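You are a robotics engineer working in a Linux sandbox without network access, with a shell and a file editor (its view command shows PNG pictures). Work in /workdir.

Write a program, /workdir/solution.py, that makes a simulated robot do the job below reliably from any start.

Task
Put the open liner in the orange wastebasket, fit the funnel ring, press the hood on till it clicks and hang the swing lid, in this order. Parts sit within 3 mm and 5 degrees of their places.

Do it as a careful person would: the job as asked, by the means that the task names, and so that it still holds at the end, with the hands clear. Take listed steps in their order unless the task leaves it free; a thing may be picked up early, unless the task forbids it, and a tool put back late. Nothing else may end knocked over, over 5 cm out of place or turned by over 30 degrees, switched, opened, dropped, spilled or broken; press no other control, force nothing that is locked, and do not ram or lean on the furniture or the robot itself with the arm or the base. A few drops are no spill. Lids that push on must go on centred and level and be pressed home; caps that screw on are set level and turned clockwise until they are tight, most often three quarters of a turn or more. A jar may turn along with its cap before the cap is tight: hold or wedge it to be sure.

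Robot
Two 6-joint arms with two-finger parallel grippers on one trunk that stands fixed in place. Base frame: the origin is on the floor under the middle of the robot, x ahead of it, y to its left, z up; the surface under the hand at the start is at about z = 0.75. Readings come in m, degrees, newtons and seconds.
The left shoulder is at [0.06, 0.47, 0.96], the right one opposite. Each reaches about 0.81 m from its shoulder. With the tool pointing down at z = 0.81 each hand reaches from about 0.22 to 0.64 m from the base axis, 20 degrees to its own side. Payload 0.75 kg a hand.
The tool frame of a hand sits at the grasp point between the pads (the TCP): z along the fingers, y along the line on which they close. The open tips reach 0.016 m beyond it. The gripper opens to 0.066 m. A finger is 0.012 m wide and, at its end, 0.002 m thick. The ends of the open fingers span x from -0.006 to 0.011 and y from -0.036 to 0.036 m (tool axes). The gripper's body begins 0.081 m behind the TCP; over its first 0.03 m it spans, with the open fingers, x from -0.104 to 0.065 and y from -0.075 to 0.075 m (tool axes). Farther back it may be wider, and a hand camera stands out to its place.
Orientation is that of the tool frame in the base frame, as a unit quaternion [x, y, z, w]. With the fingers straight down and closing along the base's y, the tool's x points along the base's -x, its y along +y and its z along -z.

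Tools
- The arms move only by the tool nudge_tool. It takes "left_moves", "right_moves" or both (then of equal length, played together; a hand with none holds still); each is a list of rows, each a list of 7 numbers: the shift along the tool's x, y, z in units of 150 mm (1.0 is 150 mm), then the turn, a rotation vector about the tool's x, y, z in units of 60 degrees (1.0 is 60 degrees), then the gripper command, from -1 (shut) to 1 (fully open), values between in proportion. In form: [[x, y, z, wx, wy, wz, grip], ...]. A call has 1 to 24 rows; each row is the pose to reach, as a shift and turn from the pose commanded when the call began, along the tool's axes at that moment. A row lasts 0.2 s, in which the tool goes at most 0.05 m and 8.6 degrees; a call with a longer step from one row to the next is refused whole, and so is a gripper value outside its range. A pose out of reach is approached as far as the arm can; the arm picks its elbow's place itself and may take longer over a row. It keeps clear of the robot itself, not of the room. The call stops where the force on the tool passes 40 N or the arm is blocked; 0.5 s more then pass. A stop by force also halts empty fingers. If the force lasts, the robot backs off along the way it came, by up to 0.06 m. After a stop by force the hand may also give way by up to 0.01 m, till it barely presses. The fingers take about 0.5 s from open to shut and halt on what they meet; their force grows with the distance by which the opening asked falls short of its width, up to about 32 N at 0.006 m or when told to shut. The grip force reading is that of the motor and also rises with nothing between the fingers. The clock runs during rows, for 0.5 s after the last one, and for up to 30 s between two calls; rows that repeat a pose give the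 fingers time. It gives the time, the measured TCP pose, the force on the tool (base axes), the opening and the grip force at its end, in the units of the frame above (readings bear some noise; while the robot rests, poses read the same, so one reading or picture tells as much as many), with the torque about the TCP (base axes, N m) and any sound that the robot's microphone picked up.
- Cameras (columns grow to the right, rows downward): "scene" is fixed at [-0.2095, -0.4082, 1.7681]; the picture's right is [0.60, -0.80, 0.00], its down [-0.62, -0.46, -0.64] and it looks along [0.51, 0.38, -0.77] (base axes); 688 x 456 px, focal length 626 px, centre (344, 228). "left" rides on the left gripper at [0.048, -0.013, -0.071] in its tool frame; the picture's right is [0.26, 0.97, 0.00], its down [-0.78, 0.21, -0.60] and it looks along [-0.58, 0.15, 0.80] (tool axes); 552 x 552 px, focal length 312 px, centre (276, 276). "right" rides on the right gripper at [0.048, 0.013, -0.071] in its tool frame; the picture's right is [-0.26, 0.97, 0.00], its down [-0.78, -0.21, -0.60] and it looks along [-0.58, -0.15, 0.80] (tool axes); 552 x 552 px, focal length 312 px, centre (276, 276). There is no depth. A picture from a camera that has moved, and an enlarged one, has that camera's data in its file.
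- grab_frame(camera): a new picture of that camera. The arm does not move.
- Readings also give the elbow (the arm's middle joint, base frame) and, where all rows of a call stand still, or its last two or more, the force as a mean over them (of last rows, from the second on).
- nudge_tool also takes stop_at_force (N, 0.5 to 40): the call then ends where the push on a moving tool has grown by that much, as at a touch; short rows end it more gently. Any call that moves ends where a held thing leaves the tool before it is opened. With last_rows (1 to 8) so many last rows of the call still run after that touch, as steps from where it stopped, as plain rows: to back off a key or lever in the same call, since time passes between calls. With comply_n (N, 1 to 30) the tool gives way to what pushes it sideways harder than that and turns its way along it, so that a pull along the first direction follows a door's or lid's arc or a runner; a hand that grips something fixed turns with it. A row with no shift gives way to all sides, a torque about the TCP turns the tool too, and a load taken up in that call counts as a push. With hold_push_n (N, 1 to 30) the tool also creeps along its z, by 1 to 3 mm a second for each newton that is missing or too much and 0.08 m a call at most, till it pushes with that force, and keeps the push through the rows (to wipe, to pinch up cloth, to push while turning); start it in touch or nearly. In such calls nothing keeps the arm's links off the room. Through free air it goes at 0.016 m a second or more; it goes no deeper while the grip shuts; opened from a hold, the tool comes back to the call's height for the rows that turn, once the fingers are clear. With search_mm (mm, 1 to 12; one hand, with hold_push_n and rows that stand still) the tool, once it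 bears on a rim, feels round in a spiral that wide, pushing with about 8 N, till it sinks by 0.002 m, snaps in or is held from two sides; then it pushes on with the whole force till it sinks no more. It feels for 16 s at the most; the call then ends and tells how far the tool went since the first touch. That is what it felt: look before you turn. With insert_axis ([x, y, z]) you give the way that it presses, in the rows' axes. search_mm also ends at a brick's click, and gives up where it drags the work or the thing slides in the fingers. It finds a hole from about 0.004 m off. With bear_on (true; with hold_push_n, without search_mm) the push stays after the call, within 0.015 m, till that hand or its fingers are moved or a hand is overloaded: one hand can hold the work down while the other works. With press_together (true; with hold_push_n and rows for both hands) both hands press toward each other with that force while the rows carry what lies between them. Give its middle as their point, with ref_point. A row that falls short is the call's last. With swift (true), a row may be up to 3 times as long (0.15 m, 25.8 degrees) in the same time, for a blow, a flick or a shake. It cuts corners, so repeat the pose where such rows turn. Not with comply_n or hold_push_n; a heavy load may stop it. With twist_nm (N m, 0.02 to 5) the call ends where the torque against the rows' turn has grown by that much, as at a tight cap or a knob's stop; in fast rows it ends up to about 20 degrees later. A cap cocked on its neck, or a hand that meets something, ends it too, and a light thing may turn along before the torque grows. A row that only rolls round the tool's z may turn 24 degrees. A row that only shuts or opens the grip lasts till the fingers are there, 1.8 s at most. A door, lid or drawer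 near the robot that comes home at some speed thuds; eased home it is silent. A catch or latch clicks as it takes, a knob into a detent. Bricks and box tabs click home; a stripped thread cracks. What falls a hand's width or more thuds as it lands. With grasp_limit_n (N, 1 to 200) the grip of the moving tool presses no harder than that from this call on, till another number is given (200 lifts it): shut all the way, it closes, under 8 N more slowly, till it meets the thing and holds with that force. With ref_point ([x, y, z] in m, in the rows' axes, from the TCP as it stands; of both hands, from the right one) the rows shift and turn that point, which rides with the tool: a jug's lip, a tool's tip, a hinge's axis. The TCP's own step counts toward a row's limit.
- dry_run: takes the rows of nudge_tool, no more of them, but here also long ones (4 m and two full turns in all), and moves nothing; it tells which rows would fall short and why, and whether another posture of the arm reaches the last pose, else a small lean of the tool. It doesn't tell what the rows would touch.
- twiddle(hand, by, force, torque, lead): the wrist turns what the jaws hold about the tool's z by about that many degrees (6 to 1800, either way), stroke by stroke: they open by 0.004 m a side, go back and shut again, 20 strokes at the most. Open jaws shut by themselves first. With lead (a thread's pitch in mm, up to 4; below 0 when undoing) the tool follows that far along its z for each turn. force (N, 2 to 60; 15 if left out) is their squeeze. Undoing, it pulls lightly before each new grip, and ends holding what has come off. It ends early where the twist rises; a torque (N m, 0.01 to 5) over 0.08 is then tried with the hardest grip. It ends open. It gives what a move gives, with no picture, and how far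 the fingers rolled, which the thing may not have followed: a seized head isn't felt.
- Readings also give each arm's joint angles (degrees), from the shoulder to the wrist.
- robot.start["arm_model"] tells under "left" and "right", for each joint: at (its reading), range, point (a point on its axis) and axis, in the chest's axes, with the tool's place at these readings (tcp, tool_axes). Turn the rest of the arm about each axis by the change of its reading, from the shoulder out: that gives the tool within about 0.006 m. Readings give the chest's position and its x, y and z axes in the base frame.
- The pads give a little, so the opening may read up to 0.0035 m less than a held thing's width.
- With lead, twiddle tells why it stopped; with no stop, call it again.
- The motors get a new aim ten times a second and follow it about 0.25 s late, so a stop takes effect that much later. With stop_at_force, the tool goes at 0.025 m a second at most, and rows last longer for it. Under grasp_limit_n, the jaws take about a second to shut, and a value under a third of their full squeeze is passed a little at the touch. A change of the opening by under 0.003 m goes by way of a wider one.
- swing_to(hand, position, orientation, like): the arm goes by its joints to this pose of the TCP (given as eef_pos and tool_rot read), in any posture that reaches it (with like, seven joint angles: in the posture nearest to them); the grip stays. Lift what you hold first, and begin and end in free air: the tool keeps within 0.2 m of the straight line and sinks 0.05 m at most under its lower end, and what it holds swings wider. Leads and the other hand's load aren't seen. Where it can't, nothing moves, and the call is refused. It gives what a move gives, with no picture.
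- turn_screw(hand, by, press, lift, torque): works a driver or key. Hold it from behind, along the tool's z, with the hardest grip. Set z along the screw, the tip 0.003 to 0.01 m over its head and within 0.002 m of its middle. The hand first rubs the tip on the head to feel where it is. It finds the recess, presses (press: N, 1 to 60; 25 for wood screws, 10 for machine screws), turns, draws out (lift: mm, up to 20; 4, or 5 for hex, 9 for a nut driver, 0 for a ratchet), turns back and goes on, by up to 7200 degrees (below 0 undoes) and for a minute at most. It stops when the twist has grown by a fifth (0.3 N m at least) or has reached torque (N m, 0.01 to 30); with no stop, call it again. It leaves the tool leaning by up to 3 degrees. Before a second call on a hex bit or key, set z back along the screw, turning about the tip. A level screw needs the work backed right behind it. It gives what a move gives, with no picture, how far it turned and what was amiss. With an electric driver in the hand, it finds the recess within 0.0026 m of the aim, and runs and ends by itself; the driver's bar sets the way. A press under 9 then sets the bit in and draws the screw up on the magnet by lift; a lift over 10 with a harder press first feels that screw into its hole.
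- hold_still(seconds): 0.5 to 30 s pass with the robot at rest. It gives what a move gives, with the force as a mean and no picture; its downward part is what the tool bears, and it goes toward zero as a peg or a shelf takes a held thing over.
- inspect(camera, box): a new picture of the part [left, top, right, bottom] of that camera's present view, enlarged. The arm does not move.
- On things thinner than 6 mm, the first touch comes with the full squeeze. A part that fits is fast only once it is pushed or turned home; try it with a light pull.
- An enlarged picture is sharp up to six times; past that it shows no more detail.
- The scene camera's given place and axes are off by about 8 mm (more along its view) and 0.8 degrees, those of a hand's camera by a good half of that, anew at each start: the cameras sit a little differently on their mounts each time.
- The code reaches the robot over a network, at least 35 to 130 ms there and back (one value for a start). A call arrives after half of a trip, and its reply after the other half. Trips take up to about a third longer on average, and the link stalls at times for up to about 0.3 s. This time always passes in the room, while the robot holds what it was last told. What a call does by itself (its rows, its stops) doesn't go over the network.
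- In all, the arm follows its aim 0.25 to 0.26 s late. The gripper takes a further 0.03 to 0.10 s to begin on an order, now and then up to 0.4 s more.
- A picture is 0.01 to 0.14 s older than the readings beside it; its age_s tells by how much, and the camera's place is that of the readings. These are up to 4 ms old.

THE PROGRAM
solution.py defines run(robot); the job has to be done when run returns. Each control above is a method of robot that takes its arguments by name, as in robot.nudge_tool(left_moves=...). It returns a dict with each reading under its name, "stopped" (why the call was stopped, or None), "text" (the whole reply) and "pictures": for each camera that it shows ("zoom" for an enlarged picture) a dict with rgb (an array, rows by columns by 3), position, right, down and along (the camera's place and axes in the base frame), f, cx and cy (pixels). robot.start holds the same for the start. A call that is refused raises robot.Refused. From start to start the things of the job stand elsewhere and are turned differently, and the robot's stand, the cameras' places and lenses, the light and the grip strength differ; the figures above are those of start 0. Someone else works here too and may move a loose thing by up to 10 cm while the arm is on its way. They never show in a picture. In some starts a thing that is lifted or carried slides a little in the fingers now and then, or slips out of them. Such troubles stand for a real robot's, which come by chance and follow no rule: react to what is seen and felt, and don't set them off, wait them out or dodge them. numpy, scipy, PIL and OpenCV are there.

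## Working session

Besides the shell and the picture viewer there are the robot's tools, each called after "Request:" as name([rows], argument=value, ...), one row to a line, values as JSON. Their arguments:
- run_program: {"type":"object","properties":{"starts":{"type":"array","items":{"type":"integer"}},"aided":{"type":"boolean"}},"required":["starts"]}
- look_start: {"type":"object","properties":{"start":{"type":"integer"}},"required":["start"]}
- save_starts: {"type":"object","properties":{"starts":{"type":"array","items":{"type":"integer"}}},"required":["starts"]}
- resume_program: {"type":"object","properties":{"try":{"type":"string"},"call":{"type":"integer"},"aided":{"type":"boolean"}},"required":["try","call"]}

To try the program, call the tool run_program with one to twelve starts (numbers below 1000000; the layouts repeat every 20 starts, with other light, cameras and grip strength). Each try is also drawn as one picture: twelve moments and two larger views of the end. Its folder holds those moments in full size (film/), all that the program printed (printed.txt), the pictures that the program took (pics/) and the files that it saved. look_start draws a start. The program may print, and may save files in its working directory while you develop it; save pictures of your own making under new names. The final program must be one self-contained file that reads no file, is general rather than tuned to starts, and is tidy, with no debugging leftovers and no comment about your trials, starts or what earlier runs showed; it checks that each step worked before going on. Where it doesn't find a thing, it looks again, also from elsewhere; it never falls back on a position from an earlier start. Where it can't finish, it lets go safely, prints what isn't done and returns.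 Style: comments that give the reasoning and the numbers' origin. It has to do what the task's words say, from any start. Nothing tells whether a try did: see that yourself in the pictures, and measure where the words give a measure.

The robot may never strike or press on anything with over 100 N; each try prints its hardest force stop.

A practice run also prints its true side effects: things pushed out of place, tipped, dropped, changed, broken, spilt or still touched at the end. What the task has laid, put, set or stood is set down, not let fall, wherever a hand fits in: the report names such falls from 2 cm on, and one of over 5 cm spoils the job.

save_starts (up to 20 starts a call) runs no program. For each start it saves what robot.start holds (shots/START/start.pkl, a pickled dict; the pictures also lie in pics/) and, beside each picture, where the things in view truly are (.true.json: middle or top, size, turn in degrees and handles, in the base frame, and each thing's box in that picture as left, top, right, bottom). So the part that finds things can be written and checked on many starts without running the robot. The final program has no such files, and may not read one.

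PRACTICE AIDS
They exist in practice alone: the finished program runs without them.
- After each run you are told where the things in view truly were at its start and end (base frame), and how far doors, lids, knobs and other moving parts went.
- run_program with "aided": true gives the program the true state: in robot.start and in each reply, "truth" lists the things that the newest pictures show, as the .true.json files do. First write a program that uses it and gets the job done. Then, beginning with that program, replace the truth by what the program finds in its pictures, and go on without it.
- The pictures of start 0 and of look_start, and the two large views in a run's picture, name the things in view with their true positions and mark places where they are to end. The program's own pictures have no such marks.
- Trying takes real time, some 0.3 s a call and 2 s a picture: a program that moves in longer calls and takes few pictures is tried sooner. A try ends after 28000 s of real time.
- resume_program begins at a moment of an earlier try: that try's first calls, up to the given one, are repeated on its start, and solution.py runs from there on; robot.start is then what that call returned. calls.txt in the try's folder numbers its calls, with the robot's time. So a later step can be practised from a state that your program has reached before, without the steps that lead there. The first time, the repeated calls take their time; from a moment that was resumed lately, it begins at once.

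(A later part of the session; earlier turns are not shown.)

```bash
cd /workdir; cat src/e_plan.py
```

```text
# ---------------------------------------------------------------- choosing grips and views

# Heights of the parts' feet in the finished basket: its floor is 4 mm thick, the ring's 2.5 mm
# flange lies on the 150 mm rim, the hood's plate on the flange, and the pins in the notches.
SEAT = {LINER: 4 * MM, RING: 127.5 * MM, HOOD: 137 * MM, LID: 156.8 * MM}
# Heights of the feet on the way: 3 cm over what is to be crossed; the ring droops by up to 5 cm.
TRAVEL = {LINER: 0.935, RING: 0.975, HOOD: 0.94, LID: 0.965}
LOOK_BACK = shift(z=-0.11)  # from here the hand's camera shows the whole part that it is about to grip

# A pinch: where the fingers' end goes (mm, part frame), the heading along which they close, their
# slant from the vertical, the thickness between them (mm), and a cost for being less firm.
Pinch = collections.namedtuple("Pinch", "point closing slant thickness cost")
# A plan: `grip` is the tool in the part's frame, `turn` the part's turn from source to goal, or
# None if it cannot stay upright on the way.
Plan = collections.namedtuple("Plan", "hand shape pinch grip source goal turn cost")


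def pinches(shape, lean):
    """The ways to pinch a part. The hand may lean along the pinched wall, since the pads stay flat."""
    if shape is LINER:
        # Pinched in the middle of a wall, the liner bends and hangs 20 degrees askew; next to a corner
        # it hangs nearly straight. A hand that leans over the corner has to stay farther from it.
        for side in (1, -1):
            gap = 12 + 22 * max(0, np.tan(side * lean))
            cost = (gap - 12) / 3 + abs(lean) / (6 * DEG)  # a leaning finger also meets the basket's rim sooner
            for slant in (0, -8):  # slanted, a finger gets between liner and basket more easily
                yield Pinch((side * (60.8 - gap), 46.8, 121), 90, slant, 1.5, cost - slant / 2)
                yield Pinch((60.1, -side * (47.5 - gap), 121), 0, slant, 1.5, cost - slant / 2 + 1)
    elif shape is RING:
        # The slope leaves upright fingers only 3 mm of the flange. Slanted ones get deep enough
        # for the outer one to prop up the funnel, once the ring has drooped to 51 to 58 degrees.
        for (slant, depth), along in itertools.product(((40, 16), (35, 13.5), (30, 11)), (0, -20, 20)):
            inward, z = depth * np.sin(slant * DEG), 23.75 - depth * np.cos(slant * DEG)
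            cost = (40 - slant) / 4 + abs(along) / 8
            yield Pinch((along, 58.1 - inward, z), 90, slant, 7, cost)
            yield Pinch((70.6 - inward, along, z), 0, slant, 7, cost + 0.5)
    elif shape is HOOD:
        yield Pinch((61.7, 0, 30), 0, 0, 4.9, 0)  # a gable
    else:
        yield Pinch((0, 0, 32.5), 90, 0, 5.4, 0)  # the tab, across
        yield Pinch((0, 0, 33), 0, 0, 43.2, 2)  # and along


def grips(shape):
    """Pinches, their tool poses in the part's frame and their leans."""
    for lean, half, flip in itertools.product(np.arange(-56, 57, 8) * DEG, (0, np.pi), (0, np.pi)):
        for pinch in pinches(shape, lean):
            wall = spin(z=half) @ shift(*np.multiply(pinch.point, MM)) @ spin(z=(pinch.closing - 90) * DEG)
            yield pinch, wall @ spin(x=-pinch.slant * DEG) @ spin(y=lean) @ spin(z=flip) @ DOWN @ inverse(TIP), abs(lean)


def clearance(points, shape, frame):
    """Least distance of points from the box round a part."""
    local = apply(inverse(frame), points) - (0, 0, shape.size[2] / 2)
    return np.linalg.norm(np.maximum(np.abs(local) - shape.size * (1, 1, 0.5), 0), axis=1).min()


def raised(frame, height):
    """The pose with its origin at this height."""
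    return shift(z=height - frame[2, 3]) @ frame


def carry_path(plan):
    """Poses of a part on its way from over its source to over its goal."""
    start, end = (raised(frame, TRAVEL[plan.shape]) for frame in (plan.source, plan.goal))
    if plan.turn is None:  # the joints take the shortest way, and the part is lifted by as much as it dips
        ends = [plan.hand.angles_for(frame @ plan.grip) + plan.hand.error for frame in (start, end)]
        frames = [plan.hand.linkage.tool(angles) @ inverse(plan.grip) for angles in np.linspace(*ends, 13)]
        return [shift(z=start[2, 3] - apply(frame, plan.shape.points)[:, 2].min()) @ frame for frame in frames]
    # It turns late, away from the clutter.
    turn = plan.turn + (heading(end) - heading(start) - plan.turn + np.pi) % (2 * np.pi) - np.pi
    return [shift(*(end - start)[:3, 3] * share) @ about(start[:3, 3], (0, 0, turn * share ** 1.5)) @ start
            for share in np.linspace(0, 1, 13)]


def solve_path(hand, tools):
    """Joint angles along tool poses, or None if the arm cannot follow them without a jump."""
    path = []
    for tool in tools:
        path.append(hand.linkage.solve(tool))
        if path[-1] is None or np.abs(path[-1] - path[-2:][0]).max() > 60 * DEG:
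            return None


def over_rim(tool, opening):
    """How high the fingers' backs pass over the basket's rim; the tool pose is in the basket's frame."""
    backs = [(np.linspace(*FINGER_EDGES[0], 30) + (0, opening / 2, 0)) * (x, y, 1) for x in (-0.5, 1) for y in (-1, 1)]
    backs = apply(tool, np.concatenate(backs))
    return backs[(np.abs(backs[:, :2]) > (71.8 * MM, 59.3 * MM)).any(1), 2].min(initial=1) - BASKET.size[2]


def crowding(shape, frame, pinch, grip, obstacles):
    """Cost of gripping or releasing a part at frame, for the hand's nearness to other things."""
    tool = frame @ grip
    hull, body = apply(tool, HULL), apply(frame, shape.points[::10])
    tips = apply(tool @ TIP, [(0, side * (pinch.thickness / 2 + 20) * MM, 0) for side in (-1, 1)])
    around = np.r_[hull, tips, apply(tool @ LOOK_BACK, HULL)]
    room = min([hull[:, 2].min() - TABLE] + [
        clearance(around, *other) for other in obstacles if clearance(frame[None, :3, 3], *other) > 0.02])
    # The clutter is behind the parts, so the hand should not jut out beyond its part.
    jut = hull[:, 0].max() - body[:, 0].max() if frame[2, 3] < TABLE + MM else -1
    return max(0, jut + 0.01) / 0.012 + max(0, 0.03 - room) / 0.007 if room > 8 * MM else np.inf


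def plan_transfer(hands, shape, source, target, obstacles):
    """Chooses hand, grip and turn for taking a part from source to target; None if there is no way."""
    options, height = [], TRAVEL[shape]
    for hand, (pinch, grip, lean) in itertools.product(hands, grips(shape)):
        pick = source @ grip
        ends = solve_path(hand, [pick @ LOOK_BACK, pick, raised(source, height) @ grip])
        for half in (0, np.pi) * (ends is not None):
            goal = target @ spin(z=half)
            over = solve_path(hand, [raised(goal, height) @ grip, goal @ grip])
            # An elbow bent by 28 degrees leaves 2 cm of reach for lining the part up.
            if over is None or over[:, 2].min() < hand.linkage.crank + 28 * DEG:
                continue
            stretch = max(0, 55 * DEG - np.r_[ends, over][:, 2].min())
            grazing = max(0, (pick @ hand.mount)[2, 2] + 0.65)  # the camera should look down on the part
            cost = (pinch.cost + (lean / (22 * DEG)) ** 2 + stretch / (8 * DEG) + 12 * grazing
                    + sum(crowding(shape, frame, pinch, grip, obstacles) for frame in (source, goal)))
            if shape is LINER and np.linalg.norm((source - target)[:3, 3]) < 0.03:  # it stands in the basket
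                cost += max(0, 4 - over_rim(shift(z=SEAT[LINER]) @ inverse(target) @ pick, 7.5 * MM) / MM)
            turn = (heading(goal) - heading(source) + np.pi) % (2 * np.pi) - np.pi
            options += [Plan(hand, shape, pinch, grip, source, goal, way, cost + (5 if way is None else abs(way) / (150 * DEG)))
                        for way in (turn, turn - np.copysign(2 * np.pi, turn), None) if cost < np.inf]
    for plan in sorted(options, key=lambda plan: plan.cost):
        path = [source] + carry_path(plan) + [plan.goal]
        if solve_path(plan.hand, [frame @ plan.grip for frame in path]) is not None:
            return plan
    return None


def plan_route(hands, shape, source, seat, obstacles, spots, front):
    """The direct transfer to the seat or, if that is much more awkward, one by way of a free spot.

    The table is known to be there from x = front on. Returns the transfers, none if there is no way.
    """
    direct = plan_transfer(hands, shape, source, seat, obstacles)
    best = (direct.cost, [direct]) if direct else (np.inf, [])
    regrip = 8  # what a second grip costs
    for (x, y), yaw, aside in itertools.product(spots, np.arange(0, 180, 20) * DEG, (0, -0.04)):
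        halt = shift(x, y + aside * np.sign(y - seat[1, 3]), TABLE) @ spin(z=yaw)
        halt[0, 3] += min(0, front - apply(halt, shape.points)[:, 0].min())  # as near to the robot as is safe
        if best[0] < regrip + 3 or min(clearance(apply(halt, shape.points), *other) for other in obstacles) < 0.02:
            continue
        second = plan_transfer(hands, shape, halt, seat, obstacles)
        first = second and second.cost + regrip < best[0] and plan_transfer(hands, shape, source, halt, obstacles)
        if first and first.cost + second.cost + regrip < best[0]:
            best = (first.cost + second.cost + regrip, [first, second])
    return best[1]


def arm_points(hand, angles):
    """Points on the gripper's hull and along the forearm."""
    frames = hand.linkage.frames(angles)
    return np.concatenate([apply(frames[5], HULL), apply(frames[5], [(0, -0.036, 0.016), (0, 0.036, 0.016)]),
                           np.linspace(frames[2][:3, 3], frames[4][:3, 3], 6)])


def plan_view(hand, bodies, target, elevations, busy, screens, other_eye, start=None):
    """The tool pose from which the hand's camera shows most of the bodies' contours, or None.

    The hand keeps clear of the busy points, also on its way from the joint angles start. Screens
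    are triangles that hide things. A view at right angles to that from other_eye is preferred,
    since each camera judges depth poorly.
    """
    options = []
    for azimuth, elevation, distance, up in itertools.product(
            range(0, 360, 15), range(25, 66, 10), (0.28, 0.33, 0.39, 0.46), (1, -1)):
        eye = (shift(*target) @ spin(z=azimuth * DEG) @ spin(y=-elevation * DEG) @ shift(x=distance))[:3, 3]
        tool = hand.looking(eye, target, (0, 0, up))
        angles = hand.linkage.solve(tool)
        if angles is None or abs(angles[3]) > 100 * DEG:
            continue
        way = [angles] if start is None else np.linspace(angles, start, 5)[:-1]
        points = np.concatenate([arm_points(hand, step) for step in way])
        room = np.linalg.norm(points[:, None] - busy, axis=2).min()
        # Behind the basket stand tall things; in front of it nothing is higher than 0.97 m.
        if points[:, 2].min() < 0.99 or points[points[:, 2] < 1.1, 0].max(initial=0) > target[0] + 0.03 or room < 0.07:
            continue
        square = np.linalg.norm(np.cross(unit(eye - target), unit(other_eye - target)))
        steep = max(0, elevations[0] - elevation, elevation - elevations[1])
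        options.append(((0.5 if start is None else 2) * square - 2.5 * distance + 5 * min(room, 0.11) - 0.1 * abs(angles[3]) - steep / 40, tool))

    def merit(option):
        tool = option[1]
        camera, shares = tool @ hand.mount, []
        hiding = np.concatenate([*screens, apply(tool, gripper_surface(FULL_OPENING))])
        for body in bodies:
            index, contour = body.shape.visible((inverse(body.pose) @ camera)[:3, 3])
            rim = apply(body.pose, body.shape.points[index[contour]][::4])
            seen = apply(inverse(camera), rim)
            others = [apply(other.pose, other.shape.triangles) for other in bodies if other is not body]
            inside = (np.abs(seen[:, :2]) < 0.8 * seen[:, 2:]).all(1)
            shares.append((inside & ~behind(np.concatenate([hiding, *others]), camera[:3, 3], rim)).mean())
        return option[0] + np.average(np.log(np.add(shares, 0.05)), weights=(2, 1))

    return max(sorted(options, key=lambda option: -option[0])[:25], key=merit, default=(0, None))[1]


def plan_nudge(hands, wall):
    """The hand and tool pose that lay one pad flat on the basket's rim from outside, or None.

    The frame wall has its origin where the finger ends and its y axis outward. The hand is wide
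    open, so the other finger is in the ring's hole.
    """
    options = []
    for hand, lean, slant, flip in itertools.product(hands, range(-48, 49, 8), (-8, 0, 8), (0, np.pi)):
        tool = (wall @ spin(x=-slant * DEG) @ shift(y=-FULL_OPENING / 2) @ spin(y=lean * DEG)
                @ spin(z=flip) @ DOWN @ inverse(TIP))
        path = solve_path(hand, [shift(z=up) @ shift(*out * wall[:3, 1]) @ tool
                                 for up, out in ((0.05, 0.02), (0, 0.02), (0, -0.005))])
        if path is not None:
            stretch = max(0, 55 * DEG - path[:, 2].min()) / (8 * DEG)
            jut = max(0, apply(tool, HULL)[:, 0].max() - wall[0, 3] - 0.06) / 0.02
            options.append(((lean / 22) ** 2 + abs(slant) / 4 + stretch + jut, hand, tool))
    return min(options, key=lambda option: option[0])[1:] if options else None


def plan_press(hands, hood):
    """Tool poses that set both hands' shut fingers on opposite points of the hood's plate, or None.

    The hood clicks only if it goes down level, and its middle is open, so it takes two hands.
    Each keeps 25 mm to its own side of an upright plane through the hood's middle.
    """
    planes = np.array([(np.sin(angle), np.cos(angle), 0) for angle in np.arange(-60, 61, 15) * DEG])
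    options = []
    for x, y in itertools.product((0, -30, 30, -55, 55), (-57, 57)):
        choices = []
        for hand in hands:
            point = apply(hood, np.array([x * hand.side, y * hand.side, 18]) * MM)
            homeward = np.arctan2(*(hand.linkage.base[:3, 3] - point)[1::-1])
            costs, tools = [np.full(len(planes), np.inf)], [None]
            for lean, veer, roll in itertools.product(range(8, 57, 12), (-35, 0, 35), range(0, 360, 30)):
                tool = (shift(*point) @ spin(z=homeward + veer * DEG) @ spin(y=lean * DEG)
                        @ spin(z=roll * DEG) @ DOWN @ inverse(TIP))
                hull = apply(tool, HULL)
                room = (hand.side * (hull - hood[:3, 3]) @ planes.T).min(0)
                # The fingers must not lean over the opening, where the gables are.
                if room.max() < 0.025 or tool[:3, 2] @ hood[:3, 1] * np.sign(y * hand.side) > 0.15:
                    continue
                angles = hand.linkage.solve(tool)
                if angles is not None and hand.linkage.solve(shift(z=0.03) @ tool) is not None:
                    stretch = max(0, 55 * DEG - angles[2]) / (8 * DEG)
                    jut = max(0, hull[:, 0].max() - hood[0, 3] - 0.08) / 0.02
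                    costs.append(np.where(room < 0.025, np.inf, (lean / 25) ** 2 + stretch + jut + abs(x) / 60))
                    tools.append(tool)
            choices.append([(cost.min(), tools[cost.argmin()]) for cost in np.transpose(costs)])
        options += [(left[0] + right[0], [left[1], right[1]]) for left, right in zip(*choices)]
    cost, tools = min(options, key=lambda option: option[0])
    return tools if cost < np.inf else None
```

```bash
cd /workdir; cat src/f_job.py
```

```text
# ---------------------------------------------------------------- how the parts go in

def tipped(pivot, rise_x, rise_y):
    """A tilt about a low point (mm) that makes a part rise by these angles (degrees) along x and y."""
    return about(np.multiply(pivot, MM), np.array([rise_y, -rise_x, 0]) * DEG)


def way_in(shape, side, droop):
    """The poses, relative to its seat, through which a part goes in; it is lined up at the first.

    The arms are good to about 2 mm, the hood's and the lid's fits to 1.5 and 1.1 mm. So these
    go in tilted: the low end dips in with room to spare and slides up to its wall, which leaves
    the whole play for the high end. Should it slide too far, the light basket gives way.
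    `side` has the signs (x, y) of the low end.
    """
    x, y = side
    if shape is LINER:
        # Leaning away from the outer finger, it leaves that 8 mm more room at the basket's rim.
        low = tipped((58 * x, 44.3 * y, 0), -3 * x, -3 * y)
        steps = [((0, 0, height), low) for height in (160, 3.5)]
    elif shape is RING:
        # The far edge is set on the rim; the near one follows till the finger under it nears the rim.
        low, last = (tipped((75 * x, 62.5 * y, 22.5), -x * angle, -y * angle) for angle in (droop, 6.5 if y else 5.5))
        steps = [((2 * x, 2 * y, 9), low), ((1.5 * x, 1.5 * y, -1), low), ((1.5 * x, 1.5 * y, -1), last)]
    elif shape is HOOD:
        # The skirt is 15.5 mm deep, and the tilt lifts the next corners by 10.5 mm.
        low = tipped((76.5 * x, 64 * y, 0), -4 * x, -4.8 * y)
        steps = [((10 * x, 10 * y, 22), low), ((-2 * x, -2 * y, 6), low), ((-2 * x, -2 * y, 5), np.eye(4))]
    else:
        # The lid's ends meet the gables from 15 mm over the seat on; the tilt lifts one end by 12 mm.
        low = tipped((58.2 * x, 0, 22), -6 * x, 0)
        steps = [((-8 * x, 0, 21), low), ((1.8 * x, 0, 5), low), ((1.2 * x, 0, 1), np.eye(4))]
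    return [shift(*np.multiply(step, MM)) @ tilt for step, tilt in steps]


# ---------------------------------------------------------------- the job

ORDER = (LINER, RING, HOOD, LID)
# How far a seated part may seem off: sideways and in height (mm), and about x, y and z (degrees).
# The liner has play, and gets the task's 3 mm less the measuring's error. The ring has to lie flat,
# and the hood's skirt centres it. Hood and lid are either home, or one end is up by 8 mm or more.
SEATED = {LINER: (2.6, 4, 3, 3, 4), RING: (3.8, 2.5, 1.6, 1.6, 3), HOOD: (6, 8, 3, 2.5, 4), LID: (5, 5, 6, 2.5, 3)}
TRIES = 5
CLOSELY = (2 * MM,) * 3 + (0.7 * DEG,) * 3
TRACKED = (2.5 * MM, 2.5 * MM, 1.5 * MM) + (0.1 * DEG, 0.1 * DEG, 0.7 * DEG)
LYING = (8 * MM, 8 * MM, 3 * MM, 1 * DEG, 1 * DEG, 4 * DEG)
ROUGHLY = (5 * MM,) * 3 + (3 * DEG,) * 3
RETURNED = (1 * MM,) * 3 + (0.2 * DEG,) * 3  # a camera that has come back to a post
ON_TOOL = (0.3 * MM,) * 3 + (0.1 * DEG,) * 3  # a camera in the frame of its own hand
UNTOUCHED = (0.5 * MM, 0.5 * MM, 0.2 * MM, 0.1 * DEG, 0.1 * DEG, 0.2 * DEG)
NUDGED = (3 * MM, 3 * MM, 0.3 * MM, 0.3 * DEG, 0.3 * DEG, 1.5 * DEG)
NEAR_SEARCH = (11, 7, 5, 3, 2.5)


class Job:
    def __init__(self, robot):
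        self.rig = Rig(robot)
        self.stack = BASKET  # the basket with all that is fitted to it, as one shape
        self.fitted = {}  # shape -> pose in the basket's frame
        self.loose = None  # that pose of the present part, once it has been let go on the basket
        self.plan = None  # of the part that is in a hand
        self.in_hand = None  # that part's pose in the tool frame
        self.trail = []  # joint angles by which it was carried
        self.nudges = 0  # how often it has been pushed since it was let go
        self.observer = None  # the hand that watches the basket
        self.posts = []  # its tool pose at each post, the present one first, and its readings' correction
        self.basket = None  # the basket's pose as it sees it

    # ------------------------------------------------------------ finding

    def survey(self):
        """Looks for the basket and all parts, from enough places to calibrate both arms as well."""
        rig = self.rig
        for hand, shapes in ((rig.left, [BASKET, LINER, LID]), (rig.right, [BASKET, RING, HOOD])):
            rig.search(hand, shapes, looks=3)

    def find(self, shape):
        """Searches the whole table with one hand, then the other; tells whether the shape is there."""
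        rig = self.rig
        side = rig.place(shape)[1, 3] if shape.name in rig.spot_of else 0
        return any(not rig.search(hand, [shape]) for hand in sorted(rig.hands, key=lambda hand: -hand.side * side))

    def seat(self, shape, basket):
        return basket @ shift(z=SEAT[shape])

    def whole(self, shape):
        """The basket with all that is on it."""
        if self.loose is None:
            return self.stack
        both = self.stack.joined(shape, self.loose)
        both.slack = 1.3 * MM  # the part's pose is known no better
        return both

    def obstacles(self, shape):
        return [(other, self.rig.place(other)) for other in (self.stack, *ORDER)
                if other is not shape and other not in self.fitted and other.name in self.rig.spot_of]

    def choose_posts(self, plan):
        """Finds the free hand two posts from which its camera sees the part go in, since one view
        tells depth poorly."""
        rig, hand, shape = self.rig, plan.hand, plan.shape
        observer, basket = rig.other(hand), rig.place(BASKET)
        hover = raised(plan.goal, TRAVEL[shape]) if shape is LINER else shift(z=0.02) @ plan.goal
        way = carry_path(plan)[5:] + [plan.goal]
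        busy = np.concatenate([np.r_[arm_points(hand, hand.linkage.angles(frame @ plan.grip)),
                                     apply(frame, shape.points[::20])] for frame in way])
        # The liner is tall and its slant shows best from the side; the rest is seen from above.
        height, elevations = (0.18, (25, 35)) if shape is LINER else (0.16, (35, 55))
        scene = ([Body(hover, FIXED, shape), Body(basket, FIXED, self.stack)], apply(basket, (0, 0, height)),
                 elevations, busy, [apply(hover @ plan.grip, gripper_surface(0.005))])
        first = plan_view(observer, *scene, (hover @ plan.grip @ hand.mount)[:3, 3])
        if first is None:
            raise Trouble("there is no place from which to watch the basket")
        second = plan_view(observer, *scene, (first @ observer.mount)[:3, 3], observer.linkage.angles(first))
        hand.park()
        self.observer, self.basket, observer.opening = observer, basket, FULL_OPENING
        self.posts = [(view, None) for view in (first, second) if view is not None]

    def rounds(self):
        """Takes the observer to each post in turn, and yields the post once the arm is at rest."""
        for number, post in enumerate(self.posts):
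            if number:
                self.observer.go(post[0])
            elif np.linalg.norm((post[0] - self.observer.tool())[:3, 3]) > 0.03:
                self.observer.visit(post[0])
            self.rig.rest()
            yield post
        self.posts.reverse()

    def fix_posts(self, shape):
        """Has the observer fix its own pose by the basket from each post, while nothing is in the way."""
        rig, observer, fixed = self.rig, self.observer, []
        for view, _ in self.rounds():
            picture = rig.picture(observer, apply(self.basket, (0, 0, 0.11)))
            seen = rig.relocate(observer, self.whole(shape), picture)
            fixed.insert(0, (view, inverse(seen) @ picture.camera.pose @ inverse(observer.as_read() @ observer.mount)))
            print("  post", (apply(inverse(self.basket), (view @ observer.mount)[:3, 3]) / MM).round())  #D
        self.basket = rig.place(BASKET)
        self.posts = [(view, self.basket @ correction) for view, correction in fixed]

    # ------------------------------------------------------------ fetching

    def pick(self, plan):
        """Grips the part, looking again on the way down and just before the fingers close."""
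        rig, hand, shape, source = self.rig, plan.hand, plan.shape, plan.source
        # Under the ring's flange, and between liner and basket, there is little room for a finger.
        play = 6 if shape is LINER and self.loose is not None else 16 if shape is RING else 24
        hand.opening = min(FULL_OPENING, (plan.pinch.thickness + play) * MM)
        hand.visit(source @ plan.grip @ LOOK_BACK)
        if self.loose is None and shape is not LINER:  # too little of the liner shows to learn from
            source = same_way(rig.relocate(hand, shape, rig.picture(hand)), source)
        else:
            source = self.confirm(hand, shape, source)
        hand.glide(source @ plan.grip @ shift(z=-0.035))
        for attempt in range(3):
            found = self.confirm(hand, shape, source)
            if attempt and np.linalg.norm(offset(found @ plan.grip, hand.tool())[:3]) < 2.5 * MM:
                break
            source = found
            hand.land(source @ plan.grip)
        print("  landed", fmt(offset(found @ plan.grip, hand.tool())))  #D
        self.plan, self.in_hand, self.trail = plan._replace(source=found), inverse(plan.grip), []
        hand.grip(0)
        print("  width", hand.width(), rig.reading[hand.name + "_grasp_force"])  #D
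        self.check_grip()
        if self.loose is None:
            hand.glide(shift(z=0.04) @ hand.tool(), 0.25)
        else:
            hand.follow(shift(z=0.024) @ hand.tool(), 0.2)
        hand.glide(raised(found, TRAVEL[shape]) @ plan.grip)
        self.check_grip()

    def confirm(self, hand, shape, frame):
        """Checks in a new picture that a part still lies near frame; returns the pose refined."""
        picture, fits = self.rig.picture(hand), []
        picture.camera.doubt = np.array(ON_TOOL)
        body, within = (shape, np.eye(4)) if self.loose is None else (self.whole(shape), self.loose)
        for doubt, reaches in ((CLOSELY, NEAR_SEARCH), (LYING, WIDE_SEARCH)):
            part = Body(frame @ inverse(within), doubt, body)
            fit([picture], [part], reaches)
            fits.append((*picture.support(part), part.pose @ within))
            print("  confirm %.2f/%d" % fits[-1][:2], fmt(offset(frame, fits[-1][2])))  #D
            if fits[-1][0] > 0.8:
                break
        support, count, found = max(fits, key=lambda entry: entry[0])
        if support < 0.6 and count > 25:
            raise Trouble(f"the {shape.name} is not where it was")
        return found if count > 25 else frame

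    def holding(self):
        """The pads give, so the opening reads a little under the part's thickness."""
        thickness = self.plan.pinch.thickness * MM
        return max(0.5 * MM, thickness - 5 * MM) < self.plan.hand.width() < thickness + 4 * MM

    def check_grip(self):
        if not self.holding():
            raise Trouble(f"the {self.plan.shape.name} is not in the fingers")

    def carry(self):
        """Takes the held part to over its goal."""
        plan = self.plan
        self.trail = [plan.hand.angles_for(frame @ plan.grip) for frame in carry_path(plan)]
        plan.hand.move(self.trail, 0.6)
        self.check_grip()

    def set_down(self, frame):
        """Lowers the held part and lets it go."""
        plan = self.plan
        plan.hand.glide(shift(z=0.02) @ frame @ plan.grip, 0.3)
        plan.hand.follow(frame @ plan.grip)
        self.release()

    def release(self):
        """Opens the fingers by no more than there is room for, and takes the hand away."""
        shape, hand = self.plan.shape, self.plan.hand
        hand.grip(hand.width() + {LINER: 2.5, RING: 7}.get(shape, 12) * MM)
        self.plan = None
        # The fingers leave as straight up as their pads allow, since moving along the wall would drag
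        # the part. The ring rests on the lower finger, which therefore leaves a little flatter.
        closing = hand.tool()[:3, 1]
        way = unit((0, 0, 1) - closing * closing[2]) - 0.27 * closing * np.sign(closing[2]) * (shape is RING)
        hand.follow(shift(*0.024 * unit(way)) @ hand.tool())
        hand.glide(shift(*0.015 * unit(way)) @ hand.tool(), 0.2)
        hand.opening = min(hand.opening + 0.01, FULL_OPENING)
        hand.park()

    def put_back(self):
        """After a mishap: a part that is still held goes back whence it came, and both hands get clear."""
        plan = self.plan
        if plan and self.holding():
            hand = plan.hand
            if self.trail:
                hand.glide(raised(hand.tool(), hand.linkage.tool(self.trail[-1] + hand.error)[2, 3]), 0.25)
                nearest = np.abs(self.trail - hand.read()).max(1).argmin()
                hand.move(self.trail[nearest::-1], 0.6)
            self.set_down(plan.source)
            if plan.source[2, 3] < TABLE + 2 * MM:
                self.loose = None
        elif plan:
            self.release()
        for hand in self.rig.hands:
            if hand.tool()[2, 3] < 0.96:
                hand.glide(hand.tool() @ shift(z=-0.035), 0.2)
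            hand.park()

    # ------------------------------------------------------------ fitting

    def measure(self, shape, starts, basket_doubt, doubt=ROUGHLY):
        """Fits a part, from the best of several first guesses, and the basket to new pictures.

        The observer has seen the basket uncovered from its posts, so its views are the reference.
        """
        rig, observer, pictures = self.rig, self.observer, []
        middle = apply(starts[0], (0, 0, shape.size[2] / 2)) * 0.6 + apply(self.basket, (0, 0, 0.1)) * 0.4
        for _, correction in self.rounds():
            pictures.append(rig.picture(observer, middle, 0.125 + 0.4 * max(0, middle[2] - 0.9)))
            if correction is not None:
                pictures[-1].camera = Body(correction @ observer.as_read() @ observer.mount, RETURNED)
        watching = list(pictures)
        if self.plan and shape is not LINER:  # the liner fills the view of the hand that holds it
            pictures.append(rig.picture(self.plan.hand))
        cameras, fits = [picture.camera.pose for picture in pictures], []
        for start in starts:
            for picture, camera in zip(pictures, cameras):
                picture.camera.pose = camera
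            bodies = part, stack = Body(start, doubt, shape), Body(self.basket, basket_doubt, self.stack)
            fit(pictures, bodies)
            fits.append((agreement(watching, part, bodies), agreement(watching, stack, bodies), part.pose, stack.pose))
            notes = (notes if len(fits) > 1 else []) + [(sum(fits[-1][:2]), len(fits), " ".join("%.2f/%d" % p.support(b, bodies) for p in pictures for b in bodies), "cam", fmt(offset(cameras[-1], pictures[-1].camera.pose)), "basket", fmt(offset(self.basket, stack.pose)))]  #D
            if any(share > (0.76 if len(fits) < 3 else 0.66) and below > 0.55 for share, below, _, _ in fits):
                break
< truncated lines 274-294 >
...lan.hand.tool()) @ held
        print("  in hand", fmt(offset(inverse(plan.grip), self.in_hand)), "at", fmt(offset(same_way(self.seat(plan.shape, self.basket), held), held)), plan.hand.width()); tru(self.rig.reading, plan.shape)  #D
        return held

    def tools_in(self):
        """The held part's poses on its way in, and the tool poses that bring it there."""
        plan, shape, tool = self.plan, self.plan.shape, self.plan.hand.tool()
        held = tool @ self.in_hand
        seat = same_way(self.seat(shape, self.basket), held)
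        across = np.array([plan.pinch.closing == 0, plan.pinch.closing == 90])
        side = np.where((plan.grip @ TIP)[:2, 3] > 0, -1, 1)  # the end away from the fingers
        if shape is HOOD:
            # Its low corner pushes the ring back where that juts out over the rim.
            jut = (inverse(seat) @ self.basket @ self.fitted[RING])[:2, 3]
            side = np.where(np.abs(jut) > 0.7 * MM, np.sign(jut), side)
        droop = np.arcsin(-held[2, :2] @ (side * across)) / DEG
        frames = [seat @ step for step in way_in(shape, side * across if shape in (LINER, RING) else side, max(droop, 7))]
        tools = [frame @ inverse(self.in_hand) for frame in frames]
        if shape is RING:
            # Its grip is a hinge, so the hand need not turn as the near edge comes down.
            hinge = np.r_[-side * across * (RING.size[:2] - 4.4 * MM), RING.size[2]]
            tools[2] = shift(*apply(frames[2], hinge) - apply(frames[1], hinge)) @ tools[1]
        if shape is LINER:
            # It is let go short of the floor, by 15 mm at most, before the outer finger's back meets the rim.
            lift = shift(z=np.clip(2 * MM - over_rim(inverse(self.basket) @ tools[1], 4.5 * MM), 0, 11 * MM))
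            frames[1], tools[1] = lift @ frames[1], lift @ tools[1]
        return frames, tools

    def line_up(self, step, basket_doubt, doubt=ROUGHLY, sideways=2.5 * MM):
        """Measures and corrects the held part till it is at this step of its way in; returns the tool poses."""
        hand = self.plan.hand
        for attempt in range(5):
            held = self.measure_held(basket_doubt if attempt == 0 else UNTOUCHED, doubt)
            frames, tools = self.tools_in()
            miss = offset(frames[step], held)
            print("  miss", fmt(miss))  #D
            # The demand eases from try to try, since the joints' friction sets a limit.
            if np.abs(miss / (sideways, sideways, 2.5 * MM, *(1.5 * DEG,) * 3)).max() < 1 + attempt / 4:
                return tools
            hand.land(tools[step])
        raise Trouble(f"the {self.plan.shape.name} cannot be lined up")

    def insert(self):
        """Puts the held part in its seat; backs out and tries again if it has caught on an edge."""
        plan, hand, shape = self.plan, self.plan.hand, self.plan.shape
        if shape is RING:
            droop = (54 - plan.pinch.slant) * DEG
            axis = unit(np.cross((plan.grip @ TIP)[:3, 3] * (plan.pinch.closing == 0, plan.pinch.closing == 90, 0), (0, 0, -1)))
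            self.in_hand = self.in_hand @ about(apply(plan.grip @ TIP, (0, 0, -0.013)), -axis * droop)
        for attempt in range(3):
            tools = self.line_up(0, NUDGED if attempt else UNTOUCHED)
            if shape is LINER:  # it has room to spare, but nothing guides it to the middle
                hand.land(tools[1], 0.25)
                self.line_up(1, NUDGED, TRACKED, 1.2 * MM)
                return
            hand.follow(tools[1])
            hand.follow(tools[2])
            grip = self.in_hand
            if shape is RING:
                self.in_hand = inverse(hand.tool()) @ self.tools_in()[0][2]
            held = self.measure_held(NUDGED)
            goal = self.tools_in()[0][2]
            proud = (apply(inverse(goal) @ held, shape.points) - shape.points)[:, 2].max()
            print("  went in", fmt(offset(goal, held)), "highest %.1f" % (proud / MM), self.rig.reading[hand.name + "_contact_force"])  #D
            if proud < {RING: 7, HOOD: 6, LID: 5}[shape] * MM:
                return
            hand.follow(shift(z=0.01) @ tools[0], 0.2)
            self.in_hand = grip
        raise Trouble(f"the {shape.name} does not go in")

    def inspect(self, shape):
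        """Measures how the part sits on the basket."""
        seat = self.seat(shape, self.basket)
        self.rig.rest(1)
        starts = [seat] + [seat @ shift(z=4 * MM) @ about((0, 0, shape.size[2] / 2), (x * 6 * DEG, y * 6 * DEG, 0))
                           for x, y in ((1, 0), (-1, 0), (0, 1), (0, -1))]
        # Only the liner's mouth shows, which is enough since it stands on the basket's floor.
        frame = self.measure(shape, [seat], NUDGED, NUDGED) if shape is LINER else self.measure(shape, starts, NUDGED)
        self.loose = inverse(self.basket) @ same_way(frame, self.basket)
        self.rig.new_spot(BASKET, self.basket)
        print("  sits", fmt(offset(self.seat(shape, np.eye(4)), self.loose)))  #D
        self.rig.rest(); tru(self.rig.reading, shape)  #D

    def sits(self, shape):
        """Whether the part is in its seat."""
        if self.loose is None:
            return False
        middle = shift(z=shape.size[2] / 2)
        miss = offset(self.seat(shape, np.eye(4)) @ middle, self.loose @ middle)
        sizes = np.r_[np.hypot(*miss[:2]) / MM, miss[2] / MM, miss[3:] / DEG]
        return (np.abs(sizes) < SEATED[shape]).all()

    def juts(self):
        """The basket's walls over which the ring's flange juts out, worst first: by how much, and
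        the frame, in the basket's, at which to push."""
        found = []
        for quarter in range(4):
            wall, (length, width) = spin(z=quarter * np.pi / 2), np.roll(RING.size[:2], quarter)
            edge = inverse(wall) @ self.loose @ wall
            _, ends, heights = apply(edge, [(side * 0.6 * length, width, RING.size[2]) for side in (1, -1)]).T
            # An edge that stays up is perched on the rim. A turned ring is pushed where it juts out more.
            ends = ends - width + max(0, heights.min() - SEAT[RING] - RING.size[2] - 3 * MM) / 4
            along = 0.6 * length * (ends[0] - ends[1]) / np.abs(ends).sum()
            found.append((ends.max(), wall @ shift(along, width, BASKET.size[2] - 12 * MM)))
        return sorted((entry for entry in found if entry[0] > 2.6 * MM), key=lambda entry: -entry[0])

    def can_nudge(self, shape):
        """Whether the part is the ring and lies off the middle, but by no more than a push can mend."""
        if shape is not RING or self.loose is None or self.nudges >= 4:
            return False
        miss = offset(self.seat(RING, np.eye(4)), self.loose)
        return bool(self.juts()) and np.hypot(*miss[:2]) < 0.025 and np.linalg.norm(miss[3:]) < 12 * DEG

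    def centre_ring(self):
        """The finger that leaves from under the ring tends to drag it along, so that it perches on the
        rim. A pad pushes it back till the rim stops the pad; it then drops into its seat."""
        rig = self.rig
        juts = self.juts()
        jut, wall = juts[self.nudges % len(juts)]  # a push that did not help is not repeated at once
        self.nudges += 1
        choice = plan_nudge(rig.hands, self.basket @ wall)
        if choice is None:
            raise Trouble("neither hand can push the ring to the middle")
        hand, tool = choice
        print("== nudge", hand.name, "%.1f" % (jut / MM), fmt(offset(self.basket @ wall, tool @ DOWN)), rig.reading["time_s"])  #D
        rig.other(hand).park()
        hand.opening = FULL_OPENING
        outward = (self.basket @ wall)[:3, 1]
        start = shift(*outward * (jut + 7 * MM))
        hand.visit(shift(z=0.05) @ start @ tool)
        ring = self.basket @ self.loose
        tool = self.confirm(hand, RING, ring) @ inverse(ring) @ tool
        # The pad goes 2.5 mm farther than it takes, for the arm's errors. Then it wipes down, which
        # levels a ring whose far corner has dropped behind the rim and would jam there.
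        hand.land(shift(z=6 * MM) @ start @ tool)
        hand.follow(shift(z=6 * MM) @ shift(*outward * -2.5 * MM) @ tool)
        rig.rest(); tru(rig.reading, RING)  #D
        hand.follow(shift(*outward * -2.5 * MM) @ tool)
        rig.rest(); tru(rig.reading, RING)  #D
        hand.follow(shift(*outward * 5 * MM) @ tool)
        hand.glide(shift(z=0.035) @ hand.tool(), 0.3)
        hand.park()
        self.inspect(RING)

    def press(self):
        """Presses the hood down with both hands, harder step by step, till it is heard to click."""
        rig = self.rig
        tools = plan_press(rig.hands, self.seat(HOOD, rig.place(BASKET)))
        if tools is None:
            raise Trouble("the hands cannot both reach the hood")
        print("  press", *(fmt(offset(self.seat(HOOD, rig.place(BASKET)), tool @ TIP @ DOWN)) for tool in tools))  #D
        for hand in rig.hands:
            hand.park()
        for hand, tool in zip(rig.hands, tools):
            hand.opening = 0
            hand.visit(shift(z=0.028) @ tool)
            hand.land(shift(z=0.01) @ tool)
        goals = {hand: hand.angles_for(tool) + hand.bias for hand, tool in zip(rig.hands, tools)}
        rig.snapped = False
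        # A command that is off by a multiple of the sag makes the soft joints push straight down,
        # and as hard with either hand.
        for push in np.arange(0, 4, 0.25):
            rig.send({hand: np.linspace(hand.aim, goal + push * hand.sag(goal), 4)[1:] for hand, goal in goals.items()})
            print("  push", push, *(rig.reading[h.name + "_contact_force"] for h in rig.hands), *(((h.tool() - t)[:3, 3] / MM).round(1) for h, t in zip(rig.hands, tools))); tru(rig.reading, HOOD)  #D
            if rig.snapped:
                break
        rig.send({hand: np.linspace(hand.aim, hand.angles_for(shift(z=0.028) @ tool), 8)[1:]
                  for hand, tool in zip(rig.hands, tools)})
        for hand in rig.hands:
            hand.park()
        if not rig.snapped:
            raise Trouble("the hood does not click")

    # ------------------------------------------------------------ the whole

    def choose(self, shape):
        """The plan that brings the part to its seat, after moving it to within the other hand's reach if need be."""
        rig, basket = self.rig, self.rig.place(BASKET)
        seat = self.seat(shape, basket)
        if self.loose is not None:
            route = [plan_transfer(rig.hands, shape, basket @ self.loose, seat, self.obstacles(shape))]
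        else:
            spots = [rig.place(other)[:2, 3] for other in (shape, *self.fitted)]
            front = min(apply(rig.place(other), other.points)[:, 0].min()
                        for other in (BASKET, *ORDER) if other.name in rig.spot_of)
            route = plan_route(rig.hands, shape, rig.place(shape), seat, self.obstacles(shape), spots, front)
        print("==", shape.name, [desc(plan) for plan in route], rig.reading["time_s"])  #D
        if len(route) > 1:
            rig.other(route[0].hand).park()
            self.pick(route[0])
            self.carry()
            self.set_down(route[0].goal)
            rig.new_spot(shape, route[0].goal)
            if not self.find(shape):
                raise Trouble(f"the {shape.name} is not where it was put")
            route = [plan_transfer(rig.hands, shape, rig.place(shape), seat, self.obstacles(shape))]
        if not route or route[0] is None:
            raise Trouble(f"neither hand can take the {shape.name} to its seat")
        return route[0]

    def mount(self, shape):
        """Takes the part from the table, or from where it sits askew, and puts it in its seat."""
        plan = self.choose(shape)
        self.choose_posts(plan)
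        self.fix_posts(shape)
        self.pick(plan)
        self.carry()
        self.loose = self.seat(shape, np.eye(4))
        self.insert()
        self.release()
        self.nudges = 0
        self.inspect(shape)

    def on_table(self, shape):
        """Looks for the part on the table, and for the basket."""
        self.loose = None
        return self.find(shape) and self.find(self.stack)

    def on_basket(self, shape):
        """Looks for the basket, and for the part on it."""
        rig, self.loose = self.rig, self.seat(shape, np.eye(4))
        if not self.find(self.whole(shape)) and not self.find(self.stack) and BASKET.name not in rig.spot_of:
            return False
        seat = self.seat(shape, rig.place(BASKET))
        plan = plan_transfer(rig.hands, shape, seat, seat, self.obstacles(shape))
        if plan is None:
            raise Trouble("the basket is out of reach")
        self.choose_posts(plan)
        try:
            self.inspect(shape)
        except Trouble:
            return False
        return True

    def take_stock(self, shape):
        """Finds the basket and the part anew, looking for it first where it most likely is."""
        self.put_back()
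        places = (self.on_table, self.on_basket)[::1 if self.loose is None else -1]
        if not any(look(shape) for look in places):
            raise Trouble(f"the {shape.name} or the basket is not to be seen")

    def complete(self, shape):
        """Fits one part; after a mishap it takes stock and tries again."""
        unsure = shape.name not in self.rig.spot_of or BASKET.name not in self.rig.spot_of
        for attempt in range(TRIES):
            try:
                if unsure:
                    self.take_stock(shape)
                unsure = False
                if not self.sits(shape) and not self.can_nudge(shape):
                    self.mount(shape)
                while self.can_nudge(shape):
                    self.centre_ring()
                if self.sits(shape) or (shape is LINER and attempt > 1):
                    if shape is HOOD:
                        self.press()
                    # Hood and lid snap and settle into place more exactly than the pictures can tell.
                    self.fitted[shape] = self.loose if shape in (LINER, RING) else self.seat(shape, np.eye(4))
                    self.stack, self.loose = self.stack.joined(shape, self.fitted[shape], shape is not LINER), None
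                    return
                print(f"The {shape.name} sits askew; once more.")
            except Trouble as trouble:
                print(f"Trouble: {trouble}.")
                unsure = True
        raise Trouble(f"the {shape.name} is not in place after {TRIES} tries")


def run(robot):
    job = Job(robot)
    try:
        job.survey()
        for shape in ORDER:
            job.complete(shape)
    except Trouble as trouble:
        print(f"Giving up: {trouble}.")
    try:
        job.put_back()
    except Trouble as trouble:
        print(f"The hands are not parked: {trouble}.")
    missing = [shape.name for shape in ORDER if shape not in job.fitted]
    print("Not done: " + ", ".join(missing) if missing else "Done.")
```

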